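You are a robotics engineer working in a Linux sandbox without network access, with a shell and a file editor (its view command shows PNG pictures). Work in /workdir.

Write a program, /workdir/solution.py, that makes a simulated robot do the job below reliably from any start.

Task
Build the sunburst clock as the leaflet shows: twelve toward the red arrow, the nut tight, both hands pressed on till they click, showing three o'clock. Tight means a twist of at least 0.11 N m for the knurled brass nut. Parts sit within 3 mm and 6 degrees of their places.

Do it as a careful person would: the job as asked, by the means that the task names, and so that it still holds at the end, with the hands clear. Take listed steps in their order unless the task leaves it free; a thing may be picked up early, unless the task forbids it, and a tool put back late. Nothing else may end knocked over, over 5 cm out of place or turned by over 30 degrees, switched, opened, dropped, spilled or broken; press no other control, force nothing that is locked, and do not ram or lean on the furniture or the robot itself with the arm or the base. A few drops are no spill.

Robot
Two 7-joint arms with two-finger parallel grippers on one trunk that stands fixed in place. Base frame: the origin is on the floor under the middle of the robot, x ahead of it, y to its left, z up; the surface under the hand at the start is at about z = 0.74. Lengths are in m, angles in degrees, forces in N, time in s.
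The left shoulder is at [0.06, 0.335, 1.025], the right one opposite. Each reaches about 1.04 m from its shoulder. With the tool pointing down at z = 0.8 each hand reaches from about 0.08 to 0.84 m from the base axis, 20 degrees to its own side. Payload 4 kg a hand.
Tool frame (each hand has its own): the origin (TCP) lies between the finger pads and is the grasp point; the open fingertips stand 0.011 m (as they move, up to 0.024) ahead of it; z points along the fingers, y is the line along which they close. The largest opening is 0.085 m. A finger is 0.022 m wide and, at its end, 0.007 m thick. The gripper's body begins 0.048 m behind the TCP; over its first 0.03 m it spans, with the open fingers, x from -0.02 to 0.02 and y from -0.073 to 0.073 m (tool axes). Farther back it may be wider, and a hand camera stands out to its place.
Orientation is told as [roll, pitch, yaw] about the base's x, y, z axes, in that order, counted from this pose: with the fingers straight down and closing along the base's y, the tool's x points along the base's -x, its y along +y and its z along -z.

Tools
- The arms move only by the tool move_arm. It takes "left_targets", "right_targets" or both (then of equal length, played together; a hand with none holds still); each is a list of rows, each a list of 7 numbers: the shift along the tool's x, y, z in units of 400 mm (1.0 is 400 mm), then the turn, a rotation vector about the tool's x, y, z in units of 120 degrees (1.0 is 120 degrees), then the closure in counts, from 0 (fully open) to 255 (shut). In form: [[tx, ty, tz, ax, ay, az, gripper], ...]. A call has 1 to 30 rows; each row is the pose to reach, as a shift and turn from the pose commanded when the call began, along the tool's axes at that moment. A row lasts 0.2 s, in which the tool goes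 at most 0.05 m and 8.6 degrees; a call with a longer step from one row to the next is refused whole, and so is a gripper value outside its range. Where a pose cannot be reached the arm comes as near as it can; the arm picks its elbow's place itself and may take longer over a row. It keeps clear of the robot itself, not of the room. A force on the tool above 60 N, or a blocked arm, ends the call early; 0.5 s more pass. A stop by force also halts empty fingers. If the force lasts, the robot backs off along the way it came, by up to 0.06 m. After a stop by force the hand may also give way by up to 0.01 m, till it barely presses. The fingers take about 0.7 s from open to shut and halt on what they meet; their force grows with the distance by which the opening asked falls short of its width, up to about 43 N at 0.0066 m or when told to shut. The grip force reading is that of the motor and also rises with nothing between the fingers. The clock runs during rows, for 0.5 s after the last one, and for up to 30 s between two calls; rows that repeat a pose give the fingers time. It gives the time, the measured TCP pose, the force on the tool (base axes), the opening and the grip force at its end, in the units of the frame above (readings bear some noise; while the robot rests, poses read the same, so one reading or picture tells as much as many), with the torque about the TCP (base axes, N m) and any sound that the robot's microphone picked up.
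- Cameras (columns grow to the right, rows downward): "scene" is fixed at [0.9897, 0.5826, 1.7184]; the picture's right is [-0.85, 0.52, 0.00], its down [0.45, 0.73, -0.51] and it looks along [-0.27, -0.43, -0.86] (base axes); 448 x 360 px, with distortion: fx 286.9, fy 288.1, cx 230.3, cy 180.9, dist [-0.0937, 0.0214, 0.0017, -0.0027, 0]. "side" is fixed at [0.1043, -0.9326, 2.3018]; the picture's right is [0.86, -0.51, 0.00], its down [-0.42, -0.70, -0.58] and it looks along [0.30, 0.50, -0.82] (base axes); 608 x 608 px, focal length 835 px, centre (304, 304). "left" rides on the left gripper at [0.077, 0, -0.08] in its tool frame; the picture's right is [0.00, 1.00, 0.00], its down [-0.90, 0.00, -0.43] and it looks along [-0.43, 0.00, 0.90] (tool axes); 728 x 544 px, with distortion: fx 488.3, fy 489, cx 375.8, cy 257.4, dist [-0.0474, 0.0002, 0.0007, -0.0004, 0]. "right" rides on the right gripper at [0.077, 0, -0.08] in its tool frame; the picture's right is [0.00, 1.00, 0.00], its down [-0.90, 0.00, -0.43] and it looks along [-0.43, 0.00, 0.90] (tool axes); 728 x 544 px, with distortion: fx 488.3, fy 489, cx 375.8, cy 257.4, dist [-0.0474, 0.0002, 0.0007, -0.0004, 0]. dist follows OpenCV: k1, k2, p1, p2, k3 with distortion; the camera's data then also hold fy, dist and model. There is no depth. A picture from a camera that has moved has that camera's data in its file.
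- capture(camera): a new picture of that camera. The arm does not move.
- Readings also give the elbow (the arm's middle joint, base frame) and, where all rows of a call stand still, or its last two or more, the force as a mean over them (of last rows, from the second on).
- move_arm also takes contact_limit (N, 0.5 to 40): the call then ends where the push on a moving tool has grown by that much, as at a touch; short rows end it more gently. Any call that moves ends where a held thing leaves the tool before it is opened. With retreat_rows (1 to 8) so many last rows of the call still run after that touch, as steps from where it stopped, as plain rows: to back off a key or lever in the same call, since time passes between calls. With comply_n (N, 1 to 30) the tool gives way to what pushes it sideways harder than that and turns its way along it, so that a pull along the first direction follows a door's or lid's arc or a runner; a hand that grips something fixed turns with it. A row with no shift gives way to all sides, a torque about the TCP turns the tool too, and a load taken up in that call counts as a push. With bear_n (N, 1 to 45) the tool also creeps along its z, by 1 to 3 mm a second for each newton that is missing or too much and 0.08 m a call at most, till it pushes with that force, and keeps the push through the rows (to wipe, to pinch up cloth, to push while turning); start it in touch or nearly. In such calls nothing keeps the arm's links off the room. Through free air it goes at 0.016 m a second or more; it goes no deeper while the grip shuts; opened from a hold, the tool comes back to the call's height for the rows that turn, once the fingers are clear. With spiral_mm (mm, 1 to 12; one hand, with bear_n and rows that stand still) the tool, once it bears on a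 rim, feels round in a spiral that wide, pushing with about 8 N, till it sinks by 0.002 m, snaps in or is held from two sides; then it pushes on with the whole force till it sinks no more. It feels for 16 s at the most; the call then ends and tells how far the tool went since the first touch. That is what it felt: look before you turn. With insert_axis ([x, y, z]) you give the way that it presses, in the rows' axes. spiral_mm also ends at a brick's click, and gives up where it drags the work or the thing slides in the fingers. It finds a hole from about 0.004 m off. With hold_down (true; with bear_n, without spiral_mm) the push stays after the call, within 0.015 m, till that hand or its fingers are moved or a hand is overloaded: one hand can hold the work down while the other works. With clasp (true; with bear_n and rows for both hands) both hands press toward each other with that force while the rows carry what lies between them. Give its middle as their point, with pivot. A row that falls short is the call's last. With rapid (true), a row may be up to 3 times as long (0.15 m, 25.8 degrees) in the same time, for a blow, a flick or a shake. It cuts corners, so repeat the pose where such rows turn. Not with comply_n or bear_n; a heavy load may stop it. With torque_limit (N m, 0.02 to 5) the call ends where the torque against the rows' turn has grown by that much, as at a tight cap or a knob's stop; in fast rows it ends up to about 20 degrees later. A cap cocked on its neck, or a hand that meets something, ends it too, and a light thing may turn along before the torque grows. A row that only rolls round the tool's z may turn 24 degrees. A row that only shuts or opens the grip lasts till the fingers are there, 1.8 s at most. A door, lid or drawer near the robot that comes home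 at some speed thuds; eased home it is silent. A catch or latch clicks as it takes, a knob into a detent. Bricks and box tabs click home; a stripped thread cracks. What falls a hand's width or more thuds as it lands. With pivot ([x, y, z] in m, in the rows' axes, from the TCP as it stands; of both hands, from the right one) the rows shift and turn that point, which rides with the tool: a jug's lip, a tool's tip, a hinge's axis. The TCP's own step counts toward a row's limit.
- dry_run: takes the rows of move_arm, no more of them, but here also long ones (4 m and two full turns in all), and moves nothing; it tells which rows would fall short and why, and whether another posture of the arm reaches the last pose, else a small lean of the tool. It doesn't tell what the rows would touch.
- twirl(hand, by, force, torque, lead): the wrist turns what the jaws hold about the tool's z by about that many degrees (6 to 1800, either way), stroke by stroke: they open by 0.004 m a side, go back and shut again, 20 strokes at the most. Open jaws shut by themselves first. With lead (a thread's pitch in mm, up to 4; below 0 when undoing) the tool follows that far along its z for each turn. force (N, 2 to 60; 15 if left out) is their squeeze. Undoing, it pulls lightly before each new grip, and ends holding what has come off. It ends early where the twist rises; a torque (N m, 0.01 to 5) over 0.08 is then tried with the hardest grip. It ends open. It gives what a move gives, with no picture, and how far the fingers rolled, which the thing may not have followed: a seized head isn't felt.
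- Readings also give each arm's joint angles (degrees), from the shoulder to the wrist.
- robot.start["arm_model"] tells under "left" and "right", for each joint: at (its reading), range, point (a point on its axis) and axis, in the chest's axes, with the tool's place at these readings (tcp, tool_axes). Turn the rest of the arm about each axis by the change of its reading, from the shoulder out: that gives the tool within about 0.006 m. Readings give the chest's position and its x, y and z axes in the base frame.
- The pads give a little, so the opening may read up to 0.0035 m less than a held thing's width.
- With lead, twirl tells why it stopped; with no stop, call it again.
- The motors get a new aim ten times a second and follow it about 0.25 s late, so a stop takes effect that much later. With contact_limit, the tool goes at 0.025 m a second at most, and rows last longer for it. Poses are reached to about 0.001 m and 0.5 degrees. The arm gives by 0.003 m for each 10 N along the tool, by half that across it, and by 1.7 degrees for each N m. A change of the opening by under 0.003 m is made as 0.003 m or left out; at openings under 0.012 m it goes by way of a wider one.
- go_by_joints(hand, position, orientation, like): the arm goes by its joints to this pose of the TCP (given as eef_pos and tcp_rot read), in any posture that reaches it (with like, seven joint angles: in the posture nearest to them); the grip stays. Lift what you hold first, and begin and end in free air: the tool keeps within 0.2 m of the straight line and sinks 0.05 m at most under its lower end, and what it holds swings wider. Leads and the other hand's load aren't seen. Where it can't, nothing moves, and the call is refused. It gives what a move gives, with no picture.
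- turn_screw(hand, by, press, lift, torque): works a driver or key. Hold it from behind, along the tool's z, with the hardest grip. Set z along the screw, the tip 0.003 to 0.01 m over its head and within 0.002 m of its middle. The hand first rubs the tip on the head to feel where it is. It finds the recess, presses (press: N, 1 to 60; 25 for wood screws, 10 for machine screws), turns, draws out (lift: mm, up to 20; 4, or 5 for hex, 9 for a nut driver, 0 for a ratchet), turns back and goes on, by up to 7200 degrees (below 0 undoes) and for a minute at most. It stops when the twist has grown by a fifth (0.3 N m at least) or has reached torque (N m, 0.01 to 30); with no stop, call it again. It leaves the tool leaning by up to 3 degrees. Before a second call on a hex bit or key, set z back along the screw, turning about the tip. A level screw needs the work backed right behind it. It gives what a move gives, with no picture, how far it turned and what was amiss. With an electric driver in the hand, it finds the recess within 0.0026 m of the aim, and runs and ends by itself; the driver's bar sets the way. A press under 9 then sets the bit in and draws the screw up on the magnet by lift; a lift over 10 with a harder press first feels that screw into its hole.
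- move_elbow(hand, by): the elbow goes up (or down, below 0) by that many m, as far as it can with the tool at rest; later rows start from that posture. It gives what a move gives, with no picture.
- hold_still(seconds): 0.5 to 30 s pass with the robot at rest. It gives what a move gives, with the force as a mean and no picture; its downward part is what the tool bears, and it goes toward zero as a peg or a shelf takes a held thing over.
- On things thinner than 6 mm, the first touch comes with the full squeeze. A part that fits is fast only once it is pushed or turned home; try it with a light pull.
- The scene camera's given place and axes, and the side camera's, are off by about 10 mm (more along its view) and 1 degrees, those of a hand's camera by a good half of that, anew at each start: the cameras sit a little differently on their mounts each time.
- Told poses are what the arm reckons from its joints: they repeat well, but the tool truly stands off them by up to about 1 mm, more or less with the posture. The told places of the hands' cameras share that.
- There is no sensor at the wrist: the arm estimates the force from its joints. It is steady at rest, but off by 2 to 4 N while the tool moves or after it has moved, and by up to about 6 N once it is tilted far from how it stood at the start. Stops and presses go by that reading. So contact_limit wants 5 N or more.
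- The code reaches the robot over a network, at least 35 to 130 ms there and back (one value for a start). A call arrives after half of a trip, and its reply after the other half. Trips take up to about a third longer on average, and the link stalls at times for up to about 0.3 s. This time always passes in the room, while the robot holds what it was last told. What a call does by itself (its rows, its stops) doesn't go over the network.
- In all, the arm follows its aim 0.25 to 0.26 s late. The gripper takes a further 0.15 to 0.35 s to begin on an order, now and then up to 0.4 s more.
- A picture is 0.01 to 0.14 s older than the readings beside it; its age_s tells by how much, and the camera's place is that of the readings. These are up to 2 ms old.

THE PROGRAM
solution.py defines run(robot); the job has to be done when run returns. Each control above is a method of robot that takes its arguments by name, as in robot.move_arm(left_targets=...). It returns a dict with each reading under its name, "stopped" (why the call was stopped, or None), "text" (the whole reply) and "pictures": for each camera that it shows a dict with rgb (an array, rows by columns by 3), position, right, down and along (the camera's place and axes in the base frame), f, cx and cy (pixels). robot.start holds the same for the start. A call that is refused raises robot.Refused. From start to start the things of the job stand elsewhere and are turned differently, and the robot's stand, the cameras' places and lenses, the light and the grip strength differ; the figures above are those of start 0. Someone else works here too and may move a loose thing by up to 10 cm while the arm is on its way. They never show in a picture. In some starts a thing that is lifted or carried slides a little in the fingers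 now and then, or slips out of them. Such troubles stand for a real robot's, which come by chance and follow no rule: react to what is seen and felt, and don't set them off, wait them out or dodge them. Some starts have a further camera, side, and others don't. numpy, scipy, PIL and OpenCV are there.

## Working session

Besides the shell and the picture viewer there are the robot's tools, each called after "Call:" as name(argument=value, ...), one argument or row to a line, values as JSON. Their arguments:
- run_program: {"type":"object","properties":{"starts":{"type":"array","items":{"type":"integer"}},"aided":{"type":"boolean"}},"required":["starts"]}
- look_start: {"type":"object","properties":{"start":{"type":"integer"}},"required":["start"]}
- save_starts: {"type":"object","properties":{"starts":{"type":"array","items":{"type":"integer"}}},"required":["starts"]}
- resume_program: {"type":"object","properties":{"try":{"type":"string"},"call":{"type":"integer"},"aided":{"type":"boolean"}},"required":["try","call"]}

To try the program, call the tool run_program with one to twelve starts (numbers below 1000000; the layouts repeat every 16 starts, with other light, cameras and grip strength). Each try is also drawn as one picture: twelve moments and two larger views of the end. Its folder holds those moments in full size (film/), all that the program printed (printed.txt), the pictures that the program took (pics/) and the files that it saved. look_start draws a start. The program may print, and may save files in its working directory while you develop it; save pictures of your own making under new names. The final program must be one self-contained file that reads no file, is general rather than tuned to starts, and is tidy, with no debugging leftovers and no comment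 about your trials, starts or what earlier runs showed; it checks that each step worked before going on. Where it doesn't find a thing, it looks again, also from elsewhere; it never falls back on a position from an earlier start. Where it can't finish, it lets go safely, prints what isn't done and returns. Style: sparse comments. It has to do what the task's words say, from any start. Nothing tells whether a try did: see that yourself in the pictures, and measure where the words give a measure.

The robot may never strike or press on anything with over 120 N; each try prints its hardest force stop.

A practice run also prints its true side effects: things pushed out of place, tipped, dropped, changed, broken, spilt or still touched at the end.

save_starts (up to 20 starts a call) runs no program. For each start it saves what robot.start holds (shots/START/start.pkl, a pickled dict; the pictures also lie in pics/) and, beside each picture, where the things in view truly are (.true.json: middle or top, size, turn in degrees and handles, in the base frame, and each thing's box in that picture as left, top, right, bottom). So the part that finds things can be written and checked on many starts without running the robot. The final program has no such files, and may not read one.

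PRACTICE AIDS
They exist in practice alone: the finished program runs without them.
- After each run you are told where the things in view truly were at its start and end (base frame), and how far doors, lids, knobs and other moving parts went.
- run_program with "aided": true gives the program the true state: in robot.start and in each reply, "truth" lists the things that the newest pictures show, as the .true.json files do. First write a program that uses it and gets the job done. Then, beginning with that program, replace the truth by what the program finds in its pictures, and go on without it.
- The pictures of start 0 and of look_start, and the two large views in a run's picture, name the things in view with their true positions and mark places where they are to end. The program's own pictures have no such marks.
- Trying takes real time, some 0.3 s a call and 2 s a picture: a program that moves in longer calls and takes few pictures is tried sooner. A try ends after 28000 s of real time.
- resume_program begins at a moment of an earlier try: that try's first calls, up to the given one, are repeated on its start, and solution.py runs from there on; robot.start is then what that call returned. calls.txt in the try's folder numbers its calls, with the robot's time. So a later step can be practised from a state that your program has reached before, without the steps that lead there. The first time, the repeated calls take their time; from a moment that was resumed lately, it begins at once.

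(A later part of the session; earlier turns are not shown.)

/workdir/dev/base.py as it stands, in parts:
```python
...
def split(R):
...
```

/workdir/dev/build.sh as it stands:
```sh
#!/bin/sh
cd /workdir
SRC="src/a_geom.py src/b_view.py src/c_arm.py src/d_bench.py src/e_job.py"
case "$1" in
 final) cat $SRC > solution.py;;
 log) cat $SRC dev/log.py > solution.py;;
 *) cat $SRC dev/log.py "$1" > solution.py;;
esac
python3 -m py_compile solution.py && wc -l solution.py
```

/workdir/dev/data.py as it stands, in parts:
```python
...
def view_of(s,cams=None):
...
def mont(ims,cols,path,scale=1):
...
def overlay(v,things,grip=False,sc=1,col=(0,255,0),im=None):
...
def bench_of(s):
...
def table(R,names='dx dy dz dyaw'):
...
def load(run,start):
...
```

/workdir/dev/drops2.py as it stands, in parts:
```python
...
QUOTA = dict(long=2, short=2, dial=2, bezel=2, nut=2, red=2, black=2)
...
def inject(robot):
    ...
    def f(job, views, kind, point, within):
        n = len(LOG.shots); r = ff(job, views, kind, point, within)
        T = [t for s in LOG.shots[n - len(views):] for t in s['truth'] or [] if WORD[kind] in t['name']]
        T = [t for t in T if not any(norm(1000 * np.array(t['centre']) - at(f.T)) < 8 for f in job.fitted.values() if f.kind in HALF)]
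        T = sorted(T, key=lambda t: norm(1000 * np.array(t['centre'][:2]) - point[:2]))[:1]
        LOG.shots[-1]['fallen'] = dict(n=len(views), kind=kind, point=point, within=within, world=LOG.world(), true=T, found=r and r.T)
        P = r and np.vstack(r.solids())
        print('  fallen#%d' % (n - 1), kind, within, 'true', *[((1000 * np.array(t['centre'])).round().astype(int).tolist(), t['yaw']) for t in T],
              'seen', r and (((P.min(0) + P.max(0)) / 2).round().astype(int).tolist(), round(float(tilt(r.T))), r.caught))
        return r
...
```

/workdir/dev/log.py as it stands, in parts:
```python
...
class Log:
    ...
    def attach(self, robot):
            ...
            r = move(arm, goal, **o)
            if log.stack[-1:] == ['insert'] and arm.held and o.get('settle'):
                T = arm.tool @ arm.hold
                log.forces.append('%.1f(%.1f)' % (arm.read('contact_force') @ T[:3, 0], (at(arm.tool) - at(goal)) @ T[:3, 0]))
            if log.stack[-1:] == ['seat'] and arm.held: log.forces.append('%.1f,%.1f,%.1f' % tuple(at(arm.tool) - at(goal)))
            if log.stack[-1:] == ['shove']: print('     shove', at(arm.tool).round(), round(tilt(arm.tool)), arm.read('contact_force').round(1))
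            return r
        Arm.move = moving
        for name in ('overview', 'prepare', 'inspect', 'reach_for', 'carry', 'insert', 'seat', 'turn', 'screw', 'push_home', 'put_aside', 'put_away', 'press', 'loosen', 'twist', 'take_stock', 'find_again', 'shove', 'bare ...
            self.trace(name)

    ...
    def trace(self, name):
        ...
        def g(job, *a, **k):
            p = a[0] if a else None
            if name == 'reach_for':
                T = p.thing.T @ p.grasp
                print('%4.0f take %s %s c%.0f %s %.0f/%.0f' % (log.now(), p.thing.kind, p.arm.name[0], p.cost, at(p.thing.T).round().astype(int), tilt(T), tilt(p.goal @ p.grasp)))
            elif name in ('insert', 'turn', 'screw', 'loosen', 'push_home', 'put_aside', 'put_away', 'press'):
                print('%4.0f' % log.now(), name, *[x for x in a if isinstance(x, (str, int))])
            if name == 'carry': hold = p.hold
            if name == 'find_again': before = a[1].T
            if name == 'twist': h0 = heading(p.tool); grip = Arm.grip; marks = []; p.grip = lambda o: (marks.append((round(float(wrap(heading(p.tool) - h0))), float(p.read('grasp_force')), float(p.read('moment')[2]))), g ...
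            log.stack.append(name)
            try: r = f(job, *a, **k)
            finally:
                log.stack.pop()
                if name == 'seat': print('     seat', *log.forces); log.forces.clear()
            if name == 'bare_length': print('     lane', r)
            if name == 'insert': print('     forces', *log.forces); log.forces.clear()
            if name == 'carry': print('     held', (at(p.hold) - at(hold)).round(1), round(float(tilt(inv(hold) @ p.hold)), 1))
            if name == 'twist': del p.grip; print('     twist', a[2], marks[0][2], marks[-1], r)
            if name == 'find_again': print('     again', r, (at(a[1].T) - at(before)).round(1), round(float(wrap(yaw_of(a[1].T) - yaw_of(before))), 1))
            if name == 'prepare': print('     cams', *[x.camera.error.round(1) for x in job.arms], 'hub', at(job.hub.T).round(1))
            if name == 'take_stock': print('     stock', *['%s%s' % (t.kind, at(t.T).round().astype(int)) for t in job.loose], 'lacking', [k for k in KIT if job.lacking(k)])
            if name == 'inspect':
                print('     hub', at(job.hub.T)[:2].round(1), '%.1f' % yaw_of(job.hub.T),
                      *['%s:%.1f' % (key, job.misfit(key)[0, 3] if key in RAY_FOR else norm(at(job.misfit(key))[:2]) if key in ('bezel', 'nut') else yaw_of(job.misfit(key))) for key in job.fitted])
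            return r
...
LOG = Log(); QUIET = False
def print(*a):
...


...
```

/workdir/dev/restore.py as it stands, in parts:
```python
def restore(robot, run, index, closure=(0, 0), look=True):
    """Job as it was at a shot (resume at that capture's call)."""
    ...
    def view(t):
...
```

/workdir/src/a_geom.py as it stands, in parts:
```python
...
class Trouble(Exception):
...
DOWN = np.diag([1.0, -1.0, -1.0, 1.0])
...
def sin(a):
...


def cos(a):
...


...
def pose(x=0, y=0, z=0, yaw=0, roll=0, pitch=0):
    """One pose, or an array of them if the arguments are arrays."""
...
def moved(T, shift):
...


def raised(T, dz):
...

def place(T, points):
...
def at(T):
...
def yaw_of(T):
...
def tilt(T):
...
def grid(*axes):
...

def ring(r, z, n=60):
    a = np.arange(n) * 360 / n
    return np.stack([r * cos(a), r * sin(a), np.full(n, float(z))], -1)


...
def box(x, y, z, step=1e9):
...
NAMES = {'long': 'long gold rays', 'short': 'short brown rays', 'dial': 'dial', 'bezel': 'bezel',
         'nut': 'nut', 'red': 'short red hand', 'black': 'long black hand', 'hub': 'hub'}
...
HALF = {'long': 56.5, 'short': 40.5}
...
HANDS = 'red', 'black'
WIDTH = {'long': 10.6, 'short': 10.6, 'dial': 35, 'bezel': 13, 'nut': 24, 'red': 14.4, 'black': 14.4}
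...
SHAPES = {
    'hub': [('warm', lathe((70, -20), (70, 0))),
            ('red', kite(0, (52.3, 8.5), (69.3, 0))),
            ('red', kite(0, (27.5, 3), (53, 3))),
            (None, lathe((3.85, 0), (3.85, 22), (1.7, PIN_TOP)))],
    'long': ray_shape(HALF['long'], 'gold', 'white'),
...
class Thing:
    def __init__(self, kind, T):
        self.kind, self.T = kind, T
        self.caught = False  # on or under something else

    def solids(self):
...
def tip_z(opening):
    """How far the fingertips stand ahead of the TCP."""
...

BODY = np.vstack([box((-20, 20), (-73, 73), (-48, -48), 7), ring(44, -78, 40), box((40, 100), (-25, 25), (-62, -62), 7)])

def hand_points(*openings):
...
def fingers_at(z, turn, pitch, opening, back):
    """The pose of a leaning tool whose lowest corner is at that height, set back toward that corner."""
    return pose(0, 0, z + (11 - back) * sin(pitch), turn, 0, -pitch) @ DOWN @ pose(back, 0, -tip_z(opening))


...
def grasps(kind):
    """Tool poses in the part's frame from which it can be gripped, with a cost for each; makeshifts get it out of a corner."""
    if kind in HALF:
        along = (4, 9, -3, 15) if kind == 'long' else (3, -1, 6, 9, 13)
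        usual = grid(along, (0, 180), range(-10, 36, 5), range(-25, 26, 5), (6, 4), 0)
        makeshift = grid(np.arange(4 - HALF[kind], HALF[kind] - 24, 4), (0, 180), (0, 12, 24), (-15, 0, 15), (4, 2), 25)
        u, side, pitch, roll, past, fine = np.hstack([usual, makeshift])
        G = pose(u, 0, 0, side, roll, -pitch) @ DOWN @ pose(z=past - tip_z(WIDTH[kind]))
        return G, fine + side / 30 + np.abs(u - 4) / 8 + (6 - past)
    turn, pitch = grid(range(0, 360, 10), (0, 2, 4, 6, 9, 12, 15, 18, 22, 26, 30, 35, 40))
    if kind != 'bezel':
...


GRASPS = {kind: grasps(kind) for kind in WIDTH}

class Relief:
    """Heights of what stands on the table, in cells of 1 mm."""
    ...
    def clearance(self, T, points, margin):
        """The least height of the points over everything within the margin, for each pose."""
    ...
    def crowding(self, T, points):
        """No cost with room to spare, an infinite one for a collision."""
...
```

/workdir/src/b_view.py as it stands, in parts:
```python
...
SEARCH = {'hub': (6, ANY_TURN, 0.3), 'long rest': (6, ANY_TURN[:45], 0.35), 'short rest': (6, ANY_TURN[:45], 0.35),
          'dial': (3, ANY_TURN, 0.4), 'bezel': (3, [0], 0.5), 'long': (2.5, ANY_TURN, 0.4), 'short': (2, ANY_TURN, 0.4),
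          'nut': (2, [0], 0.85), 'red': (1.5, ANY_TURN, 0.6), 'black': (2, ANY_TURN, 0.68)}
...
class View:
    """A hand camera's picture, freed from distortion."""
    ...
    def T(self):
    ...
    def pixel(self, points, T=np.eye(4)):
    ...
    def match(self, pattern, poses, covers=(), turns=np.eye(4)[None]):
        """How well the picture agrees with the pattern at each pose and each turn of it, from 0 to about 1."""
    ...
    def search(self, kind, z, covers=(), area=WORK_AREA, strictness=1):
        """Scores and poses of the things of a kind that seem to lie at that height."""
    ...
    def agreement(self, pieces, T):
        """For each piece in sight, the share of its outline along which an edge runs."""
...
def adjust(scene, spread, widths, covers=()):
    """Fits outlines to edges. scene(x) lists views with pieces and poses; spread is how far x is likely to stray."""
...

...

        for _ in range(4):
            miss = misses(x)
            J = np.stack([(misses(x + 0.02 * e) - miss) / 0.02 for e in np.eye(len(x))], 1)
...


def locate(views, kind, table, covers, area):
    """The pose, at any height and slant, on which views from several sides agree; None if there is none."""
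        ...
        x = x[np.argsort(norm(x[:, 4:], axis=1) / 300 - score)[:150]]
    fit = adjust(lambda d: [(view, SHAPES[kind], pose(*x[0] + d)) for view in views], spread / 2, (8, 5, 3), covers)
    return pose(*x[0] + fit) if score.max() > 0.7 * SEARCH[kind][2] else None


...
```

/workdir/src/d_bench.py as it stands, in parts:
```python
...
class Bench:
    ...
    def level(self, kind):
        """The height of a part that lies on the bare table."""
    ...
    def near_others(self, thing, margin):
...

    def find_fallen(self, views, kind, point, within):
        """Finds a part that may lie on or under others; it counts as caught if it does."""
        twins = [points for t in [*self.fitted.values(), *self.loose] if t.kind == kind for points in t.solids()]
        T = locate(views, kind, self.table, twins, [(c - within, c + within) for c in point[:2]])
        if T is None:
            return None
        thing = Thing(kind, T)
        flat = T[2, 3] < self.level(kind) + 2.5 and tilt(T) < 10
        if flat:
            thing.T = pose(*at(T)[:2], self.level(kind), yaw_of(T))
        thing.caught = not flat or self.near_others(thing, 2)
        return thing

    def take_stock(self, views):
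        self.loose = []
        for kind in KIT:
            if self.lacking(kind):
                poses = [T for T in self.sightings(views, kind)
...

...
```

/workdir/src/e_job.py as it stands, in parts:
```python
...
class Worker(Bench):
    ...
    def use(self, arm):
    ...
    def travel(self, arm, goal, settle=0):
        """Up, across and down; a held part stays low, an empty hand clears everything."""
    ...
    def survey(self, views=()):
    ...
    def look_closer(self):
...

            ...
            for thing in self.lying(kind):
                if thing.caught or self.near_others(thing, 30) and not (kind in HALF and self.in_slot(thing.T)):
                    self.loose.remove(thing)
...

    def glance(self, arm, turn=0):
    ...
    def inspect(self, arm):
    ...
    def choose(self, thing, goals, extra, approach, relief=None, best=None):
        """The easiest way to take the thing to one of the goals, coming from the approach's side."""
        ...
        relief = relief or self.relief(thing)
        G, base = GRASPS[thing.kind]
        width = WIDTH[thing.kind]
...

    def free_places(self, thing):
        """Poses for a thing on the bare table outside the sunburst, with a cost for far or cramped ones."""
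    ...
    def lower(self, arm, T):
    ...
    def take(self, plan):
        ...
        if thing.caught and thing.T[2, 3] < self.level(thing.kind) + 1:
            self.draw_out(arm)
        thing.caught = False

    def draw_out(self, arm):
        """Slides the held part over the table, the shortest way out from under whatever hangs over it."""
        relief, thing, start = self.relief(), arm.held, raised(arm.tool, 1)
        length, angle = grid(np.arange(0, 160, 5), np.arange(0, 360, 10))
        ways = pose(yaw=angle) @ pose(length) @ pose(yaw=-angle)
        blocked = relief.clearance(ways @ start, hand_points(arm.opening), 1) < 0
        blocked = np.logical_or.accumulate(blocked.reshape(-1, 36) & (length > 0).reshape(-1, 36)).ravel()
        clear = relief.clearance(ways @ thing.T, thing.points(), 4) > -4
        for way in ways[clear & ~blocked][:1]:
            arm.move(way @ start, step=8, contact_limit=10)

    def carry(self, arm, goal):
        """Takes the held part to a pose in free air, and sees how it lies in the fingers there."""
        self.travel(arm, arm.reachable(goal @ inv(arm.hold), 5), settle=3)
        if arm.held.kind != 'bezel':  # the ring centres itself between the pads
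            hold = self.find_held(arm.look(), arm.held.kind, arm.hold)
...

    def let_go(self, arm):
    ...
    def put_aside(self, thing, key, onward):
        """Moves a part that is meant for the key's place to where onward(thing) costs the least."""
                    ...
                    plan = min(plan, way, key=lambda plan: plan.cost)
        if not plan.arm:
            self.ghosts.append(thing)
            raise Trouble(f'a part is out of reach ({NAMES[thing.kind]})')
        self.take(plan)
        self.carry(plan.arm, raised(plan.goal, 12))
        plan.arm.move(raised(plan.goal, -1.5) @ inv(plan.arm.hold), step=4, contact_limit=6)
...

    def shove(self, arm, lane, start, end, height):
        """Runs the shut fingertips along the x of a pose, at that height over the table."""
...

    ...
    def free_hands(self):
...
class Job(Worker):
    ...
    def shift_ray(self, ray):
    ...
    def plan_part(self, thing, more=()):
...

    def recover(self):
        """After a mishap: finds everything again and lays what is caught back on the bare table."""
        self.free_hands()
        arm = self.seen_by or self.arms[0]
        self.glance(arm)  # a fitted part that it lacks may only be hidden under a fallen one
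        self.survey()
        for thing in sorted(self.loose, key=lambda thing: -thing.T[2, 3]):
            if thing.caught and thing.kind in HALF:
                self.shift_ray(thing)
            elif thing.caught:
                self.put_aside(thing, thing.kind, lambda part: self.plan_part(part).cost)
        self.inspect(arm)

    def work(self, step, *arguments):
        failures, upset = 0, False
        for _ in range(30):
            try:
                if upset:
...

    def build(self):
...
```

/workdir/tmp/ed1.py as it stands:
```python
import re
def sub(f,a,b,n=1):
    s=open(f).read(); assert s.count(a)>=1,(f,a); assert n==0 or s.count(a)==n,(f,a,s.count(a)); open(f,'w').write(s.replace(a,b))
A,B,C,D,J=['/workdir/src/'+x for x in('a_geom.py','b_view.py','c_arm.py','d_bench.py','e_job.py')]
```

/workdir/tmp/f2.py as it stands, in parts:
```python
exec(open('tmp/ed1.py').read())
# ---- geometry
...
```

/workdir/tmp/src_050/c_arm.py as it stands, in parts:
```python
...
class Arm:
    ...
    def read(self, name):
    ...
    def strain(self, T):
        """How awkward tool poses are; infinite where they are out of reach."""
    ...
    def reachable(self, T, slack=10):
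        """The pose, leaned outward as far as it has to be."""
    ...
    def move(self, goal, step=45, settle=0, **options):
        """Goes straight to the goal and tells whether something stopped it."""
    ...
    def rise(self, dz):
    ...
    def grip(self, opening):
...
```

```bash
cd /workdir && for s in 1001 1002 1004 1007; do echo == $s; grep -E "drop|fallen|Trying|drawn|put_a" runs/051_start$s/log.txt | grep -v "shot\|slipped from\|stopped in" | cut -c1-150 | uniq | head -62 | awk '{printf "%s\n",$0}' | sed 's/Trying again/TA/' | head -$([ $s = 1001 ] && echo 62 || echo 36); done
```

```text
== 1001
  81 put_aside dial
  drop long [635. 206. 795.] R 167
  fallen#27 dial 100 true ([750, 340, 747], -171.0) seen ([751, 340, 747], 0, np.False_)
  fallen#30 long 100 true ([623, 212, 758], -99.0) seen ([624, 211, 758], 12, True)
 200 put_aside 0
  drop long [581. 150. 794.] R 152
  fallen#44 dial 100 true ([750, 340, 747], -171.0) seen ([751, 341, 747], 0, np.False_)
  fallen#47 long 100 true ([588, 158, 747], 150.0) seen ([588, 158, 748], 0, np.True_)
 360 put_aside 90
     drawn [-4. -1.  1.]
  drop short [ 640. -100.  795.] R 159
  fallen#73 dial 100 true ([750, 340, 747], -171.0) seen ([751, 341, 747], 0, np.False_)
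  fallen#76 short 100 true ([630, -80, 747], -95.0) seen ([629, -82, 748], 0, np.False_)
  drop short [687. -62. 796.] R 111
  fallen#86 dial 100 true ([750, 340, 747], -171.0) seen ([751, 341, 747], 0, np.False_)
  fallen#89 short 190 true ([668, -66, 763], -70.0) seen ([668, -67, 765], 30, True)
  fallen#92 short 100 true ([668, -66, 763], -70.0) seen ([668, -67, 765], 30, True)
 774 put_aside 135
  drop dial [706. 103. 827.] R 54
  fallen#113 dial 100 true ([709, 109, 784], -112.0) seen ([710, 110, 786], 0, True)
1006 put_aside dial
  drop dial [696.  50. 831.] R 0
  fallen#124 dial 100 true ([718, 111, 784], -98.0) seen ([719, 112, 786], 0, True)
1100 put_aside dial
  drop bezel [735. -62. 824.] R 118
  fallen#139 bezel 100 true ([739, -83, 765], -56.0) seen ([738, -82, 763], 18, True)
1231 put_aside bezel
  drop bezel [704. -42. 825.] R 92
  fallen#156 bezel 100 true ([704, -68, 768], -33.0) seen ([704, -67, 766], 21, True)
1373 put_aside bezel
  drop nut [773. 196. 785.] R 165
  drop nut [762. 174. 791.] R 140
  drop red [589. -10. 785.] R 123
  fallen#187 red 100 true ([595, -17, 744], 59.0) seen ([593, -17, 749], 4, True)
1770 put_aside red
TA: the grip missed (short red hand)
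  fallen#195 red 100 true ([595, -14, 744], 60.0) seen ([593, -15, 749], 5, True)
1837 put_aside red
TA: the grip missed (short red hand)
  fallen#203 red 100 true ([597, -8, 744], 62.0) seen ([595, -9, 749], 5, True)
1905 put_aside red
TA: the grip missed (short red hand)
  fallen#211 red 100 true ([600, -3, 744], 59.0) seen ([598, -3, 750], 4, True)
1974 put_aside red
TA: the grip missed (short red hand)
  fallen#219 red 100 true ([602, 0, 744], 59.0) seen ([600, 0, 751], 3, True)
2038 put_aside red
TA: the grip missed (short red hand)
  fallen#227 red 100 true ([602, 0, 744], 59.0) seen ([600, 0, 750], 4, True)
2106 put_aside red
TA: the grip missed (short red hand)
  fallen#235 red 100 true ([603, 1, 744], 59.0) seen ([601, 1, 751], 3, True)
2172 put_aside red
== 1002
  80 put_aside bezel
TA: the grip missed (bezel)
 148 put_aside bezel
  drop long [593.  80. 793.] R 164
  drop dial [762.  37. 817.] R 111
  fallen#67 dial 100 true ([771, 51, 769], -168.0) seen ([770, 50, 765], 25, True)
  fallen#76 dial 100 true ([771, 51, 769], -168.0) seen ([770, 50, 765], 25, True)
 651 put_aside dial
  drop dial [725.  43. 820.] R 98
  fallen#87 dial 190 true ([729, 51, 779], -126.0) seen ([728, 50, 775], 9, True)
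  fallen#90 dial 100 true ([729, 51, 779], -126.0) seen ([727, 51, 775], 9, True)
 756 put_aside dial
  drop bezel [ 706. -143.  823.] R 93
  fallen#105 bezel 100 true ([705, -164, 768], 48.0) seen ([705, -163, 765], 21, True)
 880 put_aside bezel
  drop bezel [ 729. -194.  823.] R 147
  fallen#115 bezel 100 true ([728, -219, 763], 67.0) seen ([727, -218, 759], 16, True)
 972 put_aside bezel
  drop nut [694. -50. 829.] R 0
  fallen#128 nut 100 true ([705, -47, 803], -63.0) seen None
1107 put_aside nut
TA: a part is not where it was (nut)
  fallen#139 nut 190 true ([705, -47, 803], -63.0) seen ([690, -54, 780], 6, True)
  fallen#142 nut 100 true ([705, -47, 803], -63.0) seen ([689, -54, 780], 2, True)
1176 put_aside nut
TA: a part is out of reach (nut)
  fallen#150 nut 190 true ([705, -47, 803], -63.0) seen ([689, -54, 780], 7, True)
  fallen#153 nut 100 true ([705, -47, 803], -63.0) seen ([690, -54, 780], 2, True)
1234 put_aside nut
TA: a part is out of reach (nut)
  fallen#161 nut 190 true ([705, -47, 803], -63.0) seen ([690, -54, 780], 4, True)
  fallen#164 nut 100 true ([705, -47, 803], -63.0) seen ([689, -55, 781], 7, True)
1295 put_aside nut
TA: a part is out of reach (nut)
  fallen#172 nut 190 true ([705, -47, 803], -63.0) seen ([689, -54, 780], 1, True)
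  fallen#175 nut 100 true ([705, -47, 803], -63.0) seen ([690, -54, 780], 2, True)
== 1004
  86 put_aside black
  drop long [578. 126. 794.] R 139
  drop short [597.  21. 794.] R 99
  fallen#58 black 100 true ([633, -89, 744], -121.0) seen ([633, -87, 744], 0, np.False_)
  fallen#61 short 100 true ([595, -1, 747], 6.0) seen ([593, -2, 747], 0, np.True_)
 544 put_aside 135
TA: a part is out of reach (short brown rays)
  fallen#69 black 100 true ([633, -89, 744], -121.0) seen ([632, -87, 744], 0, np.False_)
  fallen#72 short 190 true ([595, -1, 747], 6.0) seen ([592, -2, 747], 0, np.False_)
  fallen#75 short 100 true ([595, -1, 747], 6.0) seen ([593, -2, 747], 0, np.True_)
 632 put_aside 135
TA: a part is out of reach (short brown rays)
  fallen#83 black 100 true ([633, -89, 744], -121.0) seen ([632, -87, 744], 0, np.False_)
  fallen#86 short 190 true ([595, -1, 747], 6.0) seen ([593, -1, 747], 0, np.True_)
  fallen#89 short 100 true ([595, -1, 747], 6.0) seen ([593, -2, 747], 0, np.True_)
 722 put_aside 135
TA: a part is out of reach (short brown rays)
  fallen#97 black 100 true ([633, -89, 744], -121.0) seen ([633, -87, 744], 0, np.False_)
  fallen#100 short 190 true ([595, -1, 747], 6.0) seen ([591, -1, 742], 12, True)
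  fallen#103 short 100 true ([595, -1, 747], 6.0) seen ([593, -2, 747], 0, np.True_)
 815 put_aside 135
TA: a part is out of reach (short brown rays)
  fallen#111 black 100 true ([633, -89, 744], -121.0) seen ([632, -87, 744], 0, np.False_)
  fallen#114 short 190 true ([595, -1, 747], 6.0) seen ([591, -2, 740], 11, True)
  fallen#117 short 100 true ([595, -1, 747], 6.0) seen ([593, -2, 747], 0, np.True_)
 907 put_aside 135
TA: a part is out of reach (short brown rays)
  fallen#125 black 100 true ([633, -89, 744], -121.0) seen ([632, -87, 744], 0, np.False_)
  fallen#128 short 190 true ([595, -1, 747], 6.0) seen ([592, -2, 747], 0, np.False_)
  fallen#131 short 100 true ([595, -1, 747], 6.0) seen ([593, -2, 747], 0, np.True_)
 997 put_aside 135
TA: a part is out of reach (short brown rays)
  fallen#139 black 100 true ([633, -89, 744], -121.0) seen ([633, -87, 744], 0, np.False_)
  fallen#142 short 190 true ([595, -1, 747], 6.0) seen ([593, -1, 747], 0, np.True_)
  fallen#145 short 100 true ([595, -1, 747], 6.0) seen ([593, -2, 747], 0, np.True_)
1090 put_aside 135
== 1007
  80 put_aside bezel
 116 put_aside nut
  drop long [705. 125. 794.] R 126
  drop long [700. 151. 794.] R 152
  fallen#35 long 100 true ([698, 117, 747], 91.0) seen ([697, 117, 747], 0, np.True_)
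  fallen#38 long 100 true ([696, 135, 747], 92.0) seen ([695, 136, 747], 0, np.True_)
 301 put_aside 0
TA: a part is out of reach (long gold rays)
  fallen#46 long 190 true ([698, 117, 747], 91.0) seen ([697, 118, 747], 0, np.True_)
  fallen#49 long 100 true ([696, 135, 747], 92.0) seen ([695, 136, 747], 0, np.True_)
  fallen#52 long 100 true ([698, 117, 747], 91.0) seen ([697, 118, 747], 0, np.True_)
 385 put_aside 0
TA: a part is out of reach (long gold rays)
  fallen#60 long 190 true ([698, 117, 747], 91.0) seen ([697, 117, 747], 0, np.False_)
  fallen#69 long 190 true ([698, 117, 747], 91.0) seen ([697, 118, 747], 0, np.False_)
  fallen#78 long 190 true ([698, 117, 747], 91.0) seen ([697, 117, 747], 0, np.False_)
TA: the fingers met something on the way down
  fallen#92 long 100 true ([698, 117, 747], 91.0) seen ([697, 118, 747], 0, np.False_)
  fallen#95 long 100 true ([696, 137, 747], 92.0) seen ([695, 138, 747], 0, np.False_)
 723 put_aside 90
TA: a part is out of reach (long gold rays)
  fallen#107 long 190 true ([698, 117, 747], 91.0) seen ([697, 117, 747], 0, np.False_)
  fallen#110 long 100 true ([696, 137, 747], 92.0) seen ([696, 138, 747], 0, np.False_)
  fallen#113 long 100 true ([698, 117, 747], 91.0) seen ([698, 118, 747], 0, np.False_)
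 812 put_aside 90
TA: a part is out of reach (long gold rays)
  fallen#122 long 190 true ([698, 117, 747], 91.0) seen ([697, 117, 747], 0, np.False_)
  fallen#125 long 100 true ([696, 137, 747], 92.0) seen ([696, 138, 747], 0, np.False_)
  fallen#128 long 100 true ([698, 117, 747], 91.0) seen ([697, 118, 747], 0, np.False_)
 900 put_aside 90
```

```bash
cd /workdir && cat > dev/fallen.py <<'EOF'
exec(open('/workdir/dev/data.py').read())
_cache={}
def case(run,start,i):
    if (run,start) not in _cache: _cache.clear(); _cache[run,start]=load(run,start)
    S,cams=_cache[run,start]; f=S[i]['fallen']
    b=bench_of(dict(world=f['world'])); V=[view_of(s,cams) for s in S[i-f['n']+1:i+1]]
    return b,V,f
def crop(v,things,c,r=90,sc=2):
    im=overlay(v,things,sc=sc); u=(v.pixel(np.array([c],float))[0]*sc).astype(int); r*=sc
    im=cv2.copyMakeBorder(im,r,r,r,r,cv2.BORDER_CONSTANT); u=np.clip(u,0,(im.shape[1]-2*r,im.shape[0]-2*r))
    return im[u[1]:u[1]+2*r,u[0]:u[0]+2*r]
EOF
cat > tmp/t.py <<'EOF'
exec(open('/workdir/dev/fallen.py').read())
ims=[]
for st,i in ((1001,187),(1002,128),(1004,61),(1007,35)):
    b,V,f=case('051',st,i); c=1000*np.array(f['true'][0]['centre'])
    th=[Thing(f['kind'],f['found'])] if f['found'] is not None else []
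    ims+=[cv2.resize(crop(v,th,c,80 if st<1004 else 140),(300,300),interpolation=cv2.INTER_AREA) for v in V]
mont(ims,3,'v/a.png')
EOF
python3 tmp/t.py
```

```text
(no output)
```

View /workdir/v/a.png

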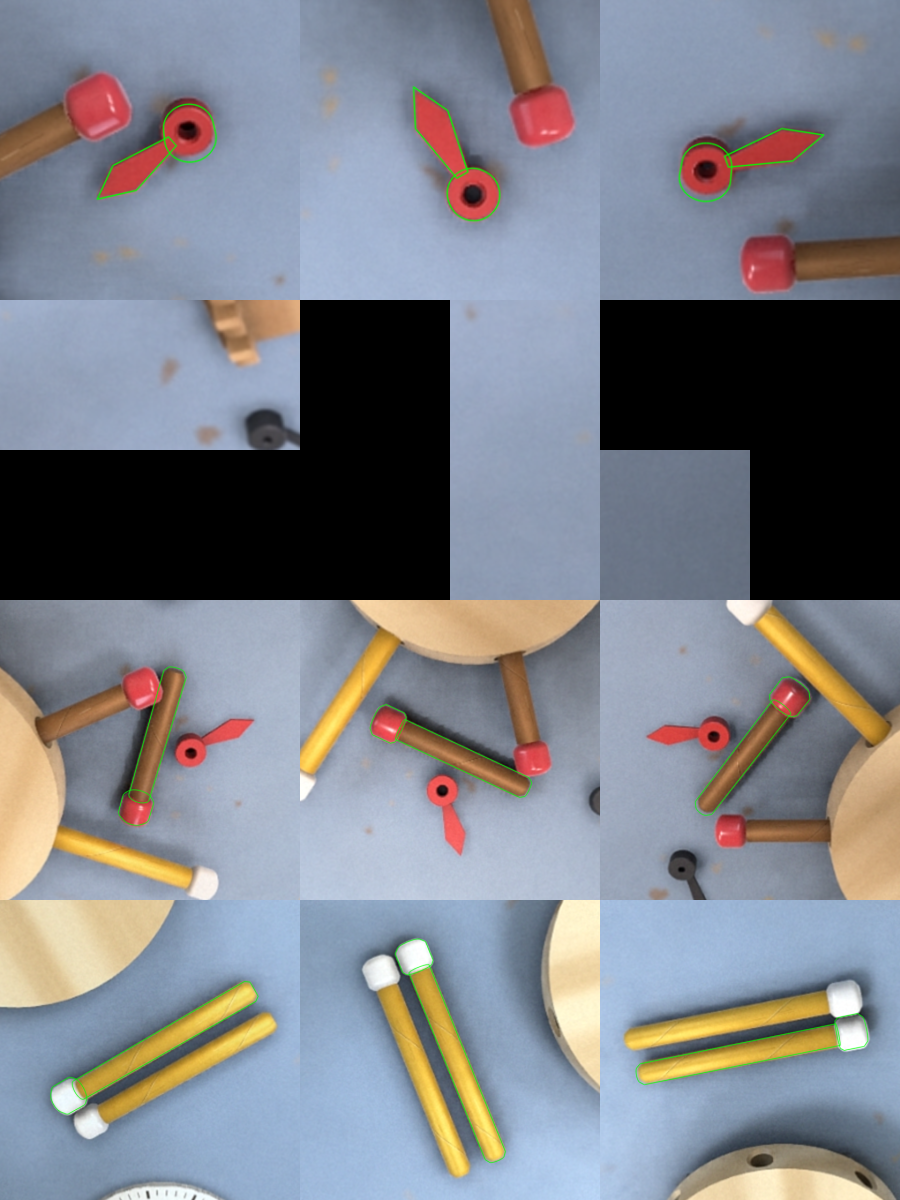

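```bash
cd /workdir && cat > tmp/t.py <<'EOF'
import glob,re,os
n=0
for p in sorted(glob.glob('runs/0*_start*/log.txt')):
    run=int(p.split('/')[1][:3])
    t=open(p).read()
    if 'drop' in t or run<25: continue
    if len(t)<3000: continue
    n+=1
    L=[l for l in t.split('\n') if 'shot' not in l]
    for i,l in enumerate(L):
        if 'slipped from' in l or 'slid in' in l:
            take=[x for x in L[:i] if ' take ' in x][-1]
            kind=take.split()[2]
            stock=next((x for x in L[i:] if 'stock' in x),'')
            tm=[x for x in L[:i] if re.match(r'\s+\d+ stopped',x)]
            print(p[5:-8],l.split('part ')[1][:7],take.strip()[:42],'| t',tm[-1].split()[0] if tm else '', re.findall(r' %s(\[[^\]]*\])'%kind,stock)[:4] if kind not in('long','short') else [x for x in re.findall(r' %s(\[[^\]]*\])'%kind,stock) if not re.search('75[78]\]',x)])
print(n,'runs')
EOF
python3 tmp/t.py
```

```text
025_start100 slipped 819 take black r c11 [ 769 -331  740] 18/1 | t 837 ['[ 748 -211  740]']
025_start103 slipped 530 take bezel r c0 [ 760 -410  740] 0/0 | t 550 ['[ 759 -411  740]']
031_start107 slid in 361 take short l c29 [ 591 -236  757] 20/5 | t  ['[ 613 -355  747]']
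031_start125 slipped 661 take red r c6 [ 661 -470  741] 9/9 | t 693 []
031_start130 slid in 732 take red r c16 [868  -6 740] 30/30 | t 714 ['[ 736 -185  740]']
041_start154 slipped 126 take long r c23 [636 190 757] 21/21 | t 142 ['[737  71 746]']
041_start156 slid in 785 take black l c3 [ 540 -125  740] 0/0 | t 757 ['[ 538 -125  740]']
044_start165 slid in 388 take short l c28 [ 590 -183  747] 5/16 | t 113 ['[785 385 747]', '[ 589 -289  747]', '[ 589 -236  747]', '[ 589 -335  747]']
044_start167 slipped 522 take bezel r c0 [ 760 -410  740] 0/0 | t 538 ['[ 758 -411  740]']
044_start167 slipped 883 take black r c5 [ 750 -215  740] 9/9 | t 899 ['[ 743 -171  740]']
044_start171 slipped 431 take bezel r c10 [ 873 -142  741] 18/1 | t 448 ['[653 -75 746]']
048_start1048 slid in 528 take nut l c1 [786 460 740] 4/4 | t 511 ['[750 311 740]']
048_start165 slipped 555 take short r c36 [ 594 -341  759] 28/2 | t 569 ['[ 604 -275  759]']
048_start173 slipped 478 take nut l c0 [574 469 740] 0/0 | t 494 ['[ 958 -610  740]']
048_start176 slipped 430 take dial l c7 [871 426 740] 18/18 | t 444 ['[859 384 740]']
050_start209 slipped 477 take dial l c0 [764 253 740] 0/0 | t 494 ['[732 149 740]']
48 runs/workdir/tmp/t.py:16: SyntaxWarning: invalid escape sequence '\]'
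  print(p[5:-8],l.split('part ')[1][:7],take.strip()[:42],'| t',tm[-1].split()[0] if tm else '', re.findall(r' %s(\[[^\]]*\])'%kind,stock)[:4] if kind not in('long','short') else [x for x in re.findall(r' %s(\[[^\]]*\])'%kind,stock) if not re.search('75[78]\]',x)])
```

```bash
cd /workdir && cat > tmp/f3.py <<'EOF'
exec(open('tmp/ed1.py').read())
sub(B, """    fit = adjust(lambda d: [(view, SHAPES[kind], pose(*x[0] + d)) for view in views], spread / 2, (8, 5, 3), covers)
    return pose(*x[0] + fit) if score.max() > 0.7 * SEARCH[kind][2] else None
""", """    if score.max() < 0.7 * SEARCH[kind][2]:
        return None

    def fit(side):
        return pose(*x[0] + adjust(lambda d: [(view, SHAPES[kind], pose(*x[0] + d) @ side) for view in views],
                                   spread / 2, (8, 5, 3), covers)) @ side

    sides = np.eye(4), pose(z=1.6, roll=180)  # a hand may lie face down
    return max(map(fit, sides[:1 + (kind in HANDS)]),
               key=lambda T: sum(np.mean(view.agreement(SHAPES[kind], T)) for view in views))
""")
EOF
python3 tmp/f3.py; cat > tmp/t.py <<'EOF'
exec(open('/workdir/dev/fallen.py').read())
ag=View.agreement
def A(v,p,T):
    r=ag(v,p,T); log.append(np.round(r,2)); return r
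View.agreement=A
for st,i in ((1001,187),(1001,203),(1001,235),(1004,58),(1004,69)):
    b,V,f=case('051',st,i); log=[]
    t0=time.time(); T=locate(V,f['kind'],b.table,[],[(c-100,c+100) for c in f['point'][:2]])
    print(st,i,round(time.time()-t0,1),at(T),round(T[2,2],3),*log)
EOF
python3 tmp/t.py
```

```text
1001 187 2.0 [587.7  -28.59 748.34] -1.0 [1.   0.38] [1. 1.] [0.83 0.25] [1.   0.88] [1. 1.] [1.   0.97]
1001 203 1.9 [590.72 -20.33 748.55] -0.999 [1.   0.28] [1. 1.] [0.85 0.25] [1.   0.81] [1. 1.] [1.   0.97]
1001 235 2.0 [596.19 -10.29 748.52] -0.999 [1.   0.38] [1. 1.] [1.   0.39] [1.   0.91] [1. 1.] [1.   0.94]
1004 58 2.2 [614.53 -77.79 739.92] 1.0 [0.99 1.  ] [0.91 0.84] [0.92 0.86] [0.92 0.27] [0.91 0.65] [0.82 0.21]
1004 69 2.2 [614.4  -77.61 739.3 ] 1.0 [0.93 1.  ] [0.92 0.9 ] [0.94 0.85] [0.94 0.26] [0.92 0.58] [0.86 0.38]
```

```bash
cd /workdir && cat > tmp/f4.py <<'EOF'
exec(open('tmp/ed1.py').read())
sub(A, """        self.caught = False  # on or under something else
""", """        self.caught = False     # on, under or right beside something else
        self.face_down = False  # T is then the pose of an upright one in its stead
""")
sub(A, """BODY = np.vstack([box((-20, 20), (-73, 73), (-48, -48), 7), ring(44, -78, 40), box((40, 100), (-25, 25), (-62, -62), 7)])""",
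"""BODY = np.vstack([box((-20, 20), (-73, 73), (-48, -48), 7), ring(44, -78, 40), box((40, 100), (-25, 25), (-62, -62), 7),
                  box((-48, -48), (-25, 25), (-280, -120), 20)])""")
sub(A, """    return pose(0, 0, z + (11 - back) * sin(pitch), turn, 0, -pitch) @ DOWN @ pose(back, 0, -tip_z(opening))""",
"""    return pose(0, 0, z + (11 - back) * sin(abs(pitch)), turn, 0, -pitch) @ DOWN @ pose(back * np.sign(pitch), 0, -tip_z(opening))""")
sub(A, """    turn, pitch = grid(range(0, 360, 10), (0, 2,""", """    if kind == 'face down':
        side, turn, pitch = grid((0, 180), (0, -20, 20, -40, 40), (*range(-44, 0, 4), 0, 10, 20))
        return fingers_at(1.5, side + turn, pitch, WIDTH['red'], abs(pitch) / 4.5), abs(turn) / 4
    turn, pitch = grid(range(0, 360, 10), (0, 2,""")
sub(A, "for kind in WIDTH}", "for kind in [*WIDTH, 'face down']}")
s = open(D).read()
a, b = s.index("    def find_fallen("), s.index("    def take_stock(")
s = s[:a] + '''    def find_fallen(self, views, kind, point, within):
        """Finds a part that may lie on or under others, or face down."""
        alike = [points for t in [*self.fitted.values(), *self.loose] for points in t.solids()[2 * (t.kind == 'dial'):]
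                 if t.kind == kind or (t.kind, kind) == ('dial', 'nut')]
        T = locate(views, kind, self.table, alike, [(c - within, c + within) for c in point[:2]])
        if T is None:
            return None
        thing = Thing(kind, T)
        if T[2, 2] < 0:
            thing.T, thing.face_down = T @ pose(z=8, roll=180), True
        flat = thing.T[2, 3] < self.level(kind) + 2.5 and tilt(T) < 12
        if flat:
            thing.T = pose(*at(thing.T)[:2], self.level(kind), yaw_of(T))
        thing.caught = not flat or thing.face_down or self.near_others(thing, 12)
        return thing

''' + s[b:]
open(D, 'w').write(s)
sub(J, "if thing.caught or self.near_others(thing, 30) and not", "if thing.caught or kind in HANDS or self.near_others(thing, 30) and not")
sub(J, "G, base = GRASPS[thing.kind]", "G, base = GRASPS['face down' if thing.face_down else thing.kind]")
sub(J, """        if not plan.arm:
            self.ghosts.append(thing)
            raise Trouble(f'a part is out of reach ({NAMES[thing.kind]})')
        self.take(plan)
""", """        if not plan.arm and thing.caught:
            return self.drag(thing)
        if not plan.arm:
            self.ghosts.append(thing)
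            raise Trouble(f'a part is out of reach ({NAMES[thing.kind]})')
        self.take(plan)
""")
sub(J, """        if arm.held.kind != 'bezel':  # the ring centres itself between the pads""", """        if arm.held.kind != 'bezel' and not arm.held.caught:  # the ring centres itself between the pads""")
sub(J, """            self.draw_out(arm)
        thing.caught = False
""", """            self.draw_out(arm)
""")
sub(J, """    def shove(self, arm, lane""", """    def turn_over(self, thing):
        \"\"\"Tips a hand that lies face down past the upright and lets it go just over the table; tells whether it could.\"\"\"
        spots, cost = self.free_places(thing)
        height, yaw = grid((22, 26, 30), range(0, 360, 30))
        goals = spots[:8, None] @ pose(0, 0, height, yaw, 0, -116)
        plan = self.choose(thing, goals.reshape(-1, 4, 4), (cost[:8, None] + height).ravel(), (0, 0, 15))
        if plan.arm:
            self.take(plan)
            self.carry(plan.arm, raised(plan.goal, 15))
            plan.arm.move(plan.goal @ inv(plan.arm.hold), step=4, contact_limit=8)
            self.let_go(plan.arm)
        return bool(plan.arm)

    def drag(self, thing):
        \"\"\"Draws a part that cannot be gripped into the open, with the shut fingertips on its top.\"\"\"
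        relief, points = self.relief(thing), thing.points()
        spots = np.unique(np.round(place(thing.T, points)[:, :2] / 5), axis=0) * 5
        tips = (pose(*spots.T)[:, None] @ pose(yaw=np.arange(0, 360, 20)) @ DOWN).reshape(-1, 4, 4)
        tips[:, 2, 3] -= Relief([thing], 0).clearance(tips, box((-9, 9), (-5, 5), (tip_z(0),) * 2, 2), 0)
        tips = tips[np.isfinite(relief.crowding(tips, hand_points(0)))]
        ways = shifts((12, 25, 45, 70))
        room = sum(relief.clearance(ways @ thing.T, points, margin) > -4 for margin in (2, 10, 20, 30))
        for way in ways[np.argsort(norm(at(ways), axis=1) / 50 - room)]:
            free = np.min([relief.clearance(moved(tips, at(way) * share), hand_points(0), 2) for share in np.arange(0, 1.1, 0.2)], 0) > 0
            for arm in self.arms:
                cost = arm.strain(tips) + arm.strain(way @ tips) + norm(at(tips) - at(thing.T), axis=1) / 5
                if np.isfinite(cost[free]).any():
                    T = tips[free][cost[free].argmin()]
                    self.use(arm)
                    self.travel(arm, arm.reachable(raised(T, 75)))
                    arm.grip(0)
                    self.lower(arm, raised(T, 2))
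                    arm.move(way @ arm.tool, step=4, bear_n=6)
                    return arm.rise(45)
        raise Trouble(f'a part is stuck ({NAMES[thing.kind]})')

    def shove(self, arm, lane""")
sub(J, """        length, angle = grid(np.arange(0, 160, 5), np.arange(0, 360, 10))
        ways = pose(yaw=angle) @ pose(length) @ pose(yaw=-angle)
        blocked = relief.clearance(ways @ start, hand_points(arm.opening), 1) < 0
        blocked = np.logical_or.accumulate(blocked.reshape(-1, 36) & (length > 0).reshape(-1, 36)).ravel()
        clear = relief.clearance(ways @ thing.T, thing.points(), 4) > -4
        for way in ways[clear & ~blocked][:1]:
            arm.move(way @ start, step=8, contact_limit=10)
""", """        ways = shifts(range(1, 160, 5))
        free = relief.clearance(ways @ start, hand_points(arm.opening), 1) > 0
        free = np.logical_and.accumulate(free.reshape(-1, 24)).ravel()
        for way in ways[free & (relief.clearance(ways @ thing.T, thing.points(), 4) > -4)][:1]:
            arm.move(way @ start, step=8, contact_limit=10)
""")
sub(A, """def ring(r, z, n=60):""", """def shifts(lengths):
    \"\"\"Level shifts of each length in 24 directions.\"\"\"
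    length, angle = grid(lengths, range(0, 360, 15))
    return pose(length * cos(angle), length * sin(angle))


def ring(r, z, n=60):""")
s = open(J).read()
a, b = s.index("    def recover("), s.index("    def work(")
s = s[:a] + '''    def recover(self):
        """After a mishap: finds everything again and lays what is caught back on the bare table."""
        self.free_hands()
        arm = self.seen_by or self.arms[0]
        for _ in range(6):
            self.glance(arm)  # a fitted part that it lacks may only be hidden under a fallen one
            self.survey()
            thing = max(self.loose, key=lambda thing: (thing.caught, thing.T[2, 3]))
            if not thing.caught:
                break
            if thing.kind in HALF:
                self.shift_ray(thing)
            elif not (thing.face_down and self.turn_over(thing)):
                self.put_aside(thing, thing.kind, lambda part: self.plan_part(part).cost)
        self.inspect(arm)

''' + s[b:]
open(J, 'w').write(s)
EOF
python3 tmp/f4.py && dev/build.sh log; cat dev/caps.py; grep -n "shot 18[0-7] \|shot 17[89] " runs/051_start1001/log.txt
```

```text
1822 solution.py
import pickle,sys
run,a,b=sys.argv[1],float(sys.argv[2]),float(sys.argv[3])
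S=pickle.load(open(f'/workdir/runs/{run}/shots.pkl','rb'))
caps=[int(l.split()[0]) for l in open(f'/workdir/runs/{run}/calls.txt') if 'capture' in l][-len(S):]
print([(i,s['tag'],s['arm'][0],s['time'],'resume at',caps[i]-1) for i,s in enumerate(S) if a<s['time']<b])
387:      shot 178 inspect
390:      shot 179 reach_for
396:      shot 180 
397:      shot 181 overview
398:      shot 182 overview
399:      shot 183 overview
400:      shot 184 overview
402:      shot 185 
403:      shot 186 
404:      shot 187 
```

```bash
cd /workdir && cat > tmp/f5.py <<'EOF'
exec(open('tmp/ed1.py').read())
sub(J, """        for _ in range(6):
            self.glance(arm)""", """        for _ in range(4):
            self.glance(arm)""")
sub(J, """            thing = max(self.loose, key=lambda thing: (thing.caught, thing.T[2, 3]))
            if not thing.caught:
                break
""", """            caught = [thing for thing in self.loose if thing.caught]
            if not caught:
                return self.inspect(arm)
            thing = max(caught, key=lambda thing: thing.T[2, 3])
""")
sub(J, """self.plan_part(part).cost)
        self.inspect(arm)

    def work(""", """self.plan_part(part).cost)
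        raise Trouble('a fallen part is not free yet')

    def work(""")
EOF
python3 tmp/f5.py
sed -i "s/'put_aside', 'put_away', 'press', 'loosen', 'twist'/'put_aside', 'put_away', 'drag', 'turn_over', 'press', 'loosen', 'twist'/; s/'push_home', 'put_aside', 'put_away', 'press'):/'push_home', 'put_aside', 'put_away', 'press', 'drag', 'turn_over'):/" dev/log.py
sed -i "s/round(float(tilt(r.T))), r.caught))/round(float(tilt(r.T))), 'C' * bool(r.caught) + 'D' * r.face_down))/" dev/drops2.py
cat > dev/res.sh <<'EOF'
#!/bin/sh
# res.sh RUN SHOT KINDS [more code]: recovery from a shot of an earlier run
cd /workdir
cat dev/restore.py dev/drops2.py > tmp/xx.py
cat >> tmp/xx.py <<EOT

def experiment(robot):
    QUOTA.update(dict.fromkeys(QUOTA, 0)); inject(robot)
    job, arm = restore(robot, '$1', $2); job.taken = set('$3'.split()); job.seen_by = arm
    try:
        job.recover()
        $4
    except Trouble as t: print('Stopped', t)
    for l in LOG.lines:
        if re.search('fallen|take|drag|turn_over|drawn|stopped|go |Trying', l): builtins.print(l[:130])
EOT
dev/build.sh tmp/xx.py
EOF
chmod +x dev/res.sh; dev/res.sh 051_start1001 180 "red"; python3 dev/caps.py 051_start1001 1700 1730; python3 dev/caps.py 051_start1004 470 500;  python3 dev/caps.py 051_start1007 225 260; python3 dev/caps.py 051_start1002 1040 1070
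```

```text
1919 solution.py
[(178, 'inspect', 'l', 1713.7, 'resume at', 909), (179, 'reach_for', 'l', 1720.5, 'resume at', 913)]
[(51, '', 'r', 490.0, 'resume at', 272), (52, 'overview', 'l', 497.0, 'resume at', 275), (53, 'overview', 'l', 499.8, 'resume at', 277)]
[(27, 'reach_for', 'l', 225.1, 'resume at', 117), (28, '', 'l', 243.8, 'resume at', 131), (29, 'overview', 'l', 247.4, 'resume at', 133), (30, 'overview', 'l', 250.3, 'resume at', 135), (31, 'overview', 'r', 257.2, 'resume at', 138)]
[(119, 'inspect', 'l', 1040.6, 'resume at', 604), (120, 'reach_for', 'l', 1045.6, 'resume at', 608), (121, '', 'l', 1063.7, 'resume at', 621), (122, 'overview', 'l', 1067.7, 'resume at', 623)]
```

```bash
cd /workdir && python3 dev/caps.py 051_start1001 1721 1745; grep -n -A3 -B1 "^ *92[0-9] \|^ *93[0-5] " runs/051_start1001/calls.txt | grep -i "capture" | head -3
```

```text
[(180, '', 'l', 1738.6, 'resume at', 927), (181, 'overview', 'l', 1742.2, 'resume at', 929), (182, 'overview', 'l', 1744.9, 'resume at', 931)]
928:928 1738.7 s capture
930:930 1742.3 s capture
932:932 1745.0 s capture
```

Call:
resume_program(
  try="051_start1001",
  call=927,
  aided=true,
)

```text
start 1001: the program ran to its end; ended at 1997 s after 128 calls; force stops 0; side effects: none; picture: runs/052_start1001/film.png
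truly, at the start (base frame, m): long gold ray middle [0.627, 0.392, 0.758], turned -103.0 degrees; long gold ray middle [0.615, 0.342, 0.758], turned -103.0 degrees; long gold ray middle [0.603, 0.291, 0.758], turned -103.0 degrees; long gold ray middle [0.591, 0.241, 0.758], turned -103.0 degrees; short brown ray middle [0.533, -0.101, 0.758], turned -90.0 degrees; short brown ray middle [0.533, -0.153, 0.758], turned -90.0 degrees; short brown ray middle [0.532, -0.205, 0.758], turned -90.0 degrees; short brown ray middle [0.532, -0.257, 0.758], turned -90.0 degrees; clock dial middle [0.793, 0.206, 0.747], turned -171.0 degrees; plaited bezel middle [0.773, -0.174, 0.746], turned -61.0 degrees; knurled brass nut middle [0.829, 0.298, 0.744], turned 89.0 degrees; short red hand middle [0.524, -0.031, 0.744], turned 102.0 degrees; long black hand middle [0.629, -0.432, 0.744], turned -118.0 degrees; ray rest middle [0.53, -0.179, 0.749], turned -90.0 degrees; ray rest middle [0.607, 0.317, 0.749], turned -103.0 degrees; clock hub middle [0.695, 0.05, 0.778], turned -90.0 degrees
truly, at the end (base frame, m): long gold ray middle [0.596, 0.049, 0.765], turned 89.0 degrees; long gold ray middle [0.694, -0.049, 0.766], turned 180.0 degrees; long gold ray middle [0.794, 0.05, 0.766], turned -90.0 degrees; long gold ray middle [0.695, 0.149, 0.764], turned -2.0 degrees; short brown ray middle [0.754, 0.11, 0.766], turned -41.0 degrees; short brown ray middle [0.636, -0.009, 0.765], turned 130.0 degrees; short brown ray middle [0.754, -0.01, 0.765], turned -140.0 degrees; short brown ray middle [0.635, 0.108, 0.767], turned 47.0 degrees; clock dial middle [0.695, 0.05, 0.784], turned -91.0 degrees; plaited bezel middle [0.694, 0.05, 0.784], turned -3.0 degrees; knurled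 brass nut middle [0.695, 0.049, 0.795], turned -51.0 degrees; short red hand middle [0.645, -0.213, 0.744], turned -81.0 degrees; long black hand middle [0.629, -0.432, 0.744], turned -118.0 degrees; clock hub middle [0.695, 0.049, 0.778], turned -90.0 degrees; ray rest middle [0.606, 0.314, 0.749], turned -104.0 degrees; ray rest middle [0.529, -0.178, 0.749], turned -91.0 degrees
  fallen#7 red 100 true ([595, -17, 744], 59.0) seen ([593, -17, 745], 0, 'CD')
1776 turn_over
1776 take red r c33 [588 -28 741] 0/0
     drawn [ 0. -1.  1.]
      1800 stopped in row 4 (right hand): the force on the tool changed by as much as was asked; the commanded pose now l []
  fallen#15 red 100 true ([665, -181, 744], 5.0) seen ([665, -182, 745], 0, 'CD')
1846 turn_over
1846 take red r c14 [ 652 -182  741] 0/0
     drawn [ 1. -1.  1.]
  fallen#23 red 100 true ([645, -198, 744], -91.0) seen ([645, -198, 745], 0, 'CD')
1915 turn_over
1915 take red r c66 [ 645 -184  741] 44/72
     drawn [1. 0. 1.]
  fallen#31 red 100 true ([645, -213, 744], -81.0) seen ([643, -213, 745], 0, '')
```

```bash
cd /workdir && cat > tmp/f6.py <<'EOF'
exec(open('tmp/ed1.py').read())
sub(J, """        \"\"\"Tips a hand that lies face down past the upright and lets it go just over the table; tells whether it could.\"\"\"
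""", """        \"\"\"Tips a hand that lies face down past the upright and lets it go just over the table.\"\"\"
""")
sub(J, """        if plan.arm:
            self.take(plan)
            self.carry(plan.arm, raised(plan.goal, 15))
            plan.arm.move(plan.goal @ inv(plan.arm.hold), step=4, contact_limit=8)
            self.let_go(plan.arm)
        return bool(plan.arm)
""", """        if not plan.arm:  # it goes best from an open place, with the blade crosswise
            return self.put_aside(thing, 'red', lambda part: 80 * abs(cos(yaw_of(part.T))))
        self.take(plan)
        self.carry(plan.arm, raised(plan.goal, 15))
        plan.arm.move(plan.goal @ inv(plan.arm.hold), step=4, contact_limit=8)
        self.let_go(plan.arm)
""")
sub(J, """            elif not (thing.face_down and self.turn_over(thing)):
""", """            elif thing.face_down:
                self.turn_over(thing)
            else:
""")
EOF
python3 tmp/f6.py; dev/res.sh 051_start1004 51 "short long black"
```

```text
1921 solution.py
```

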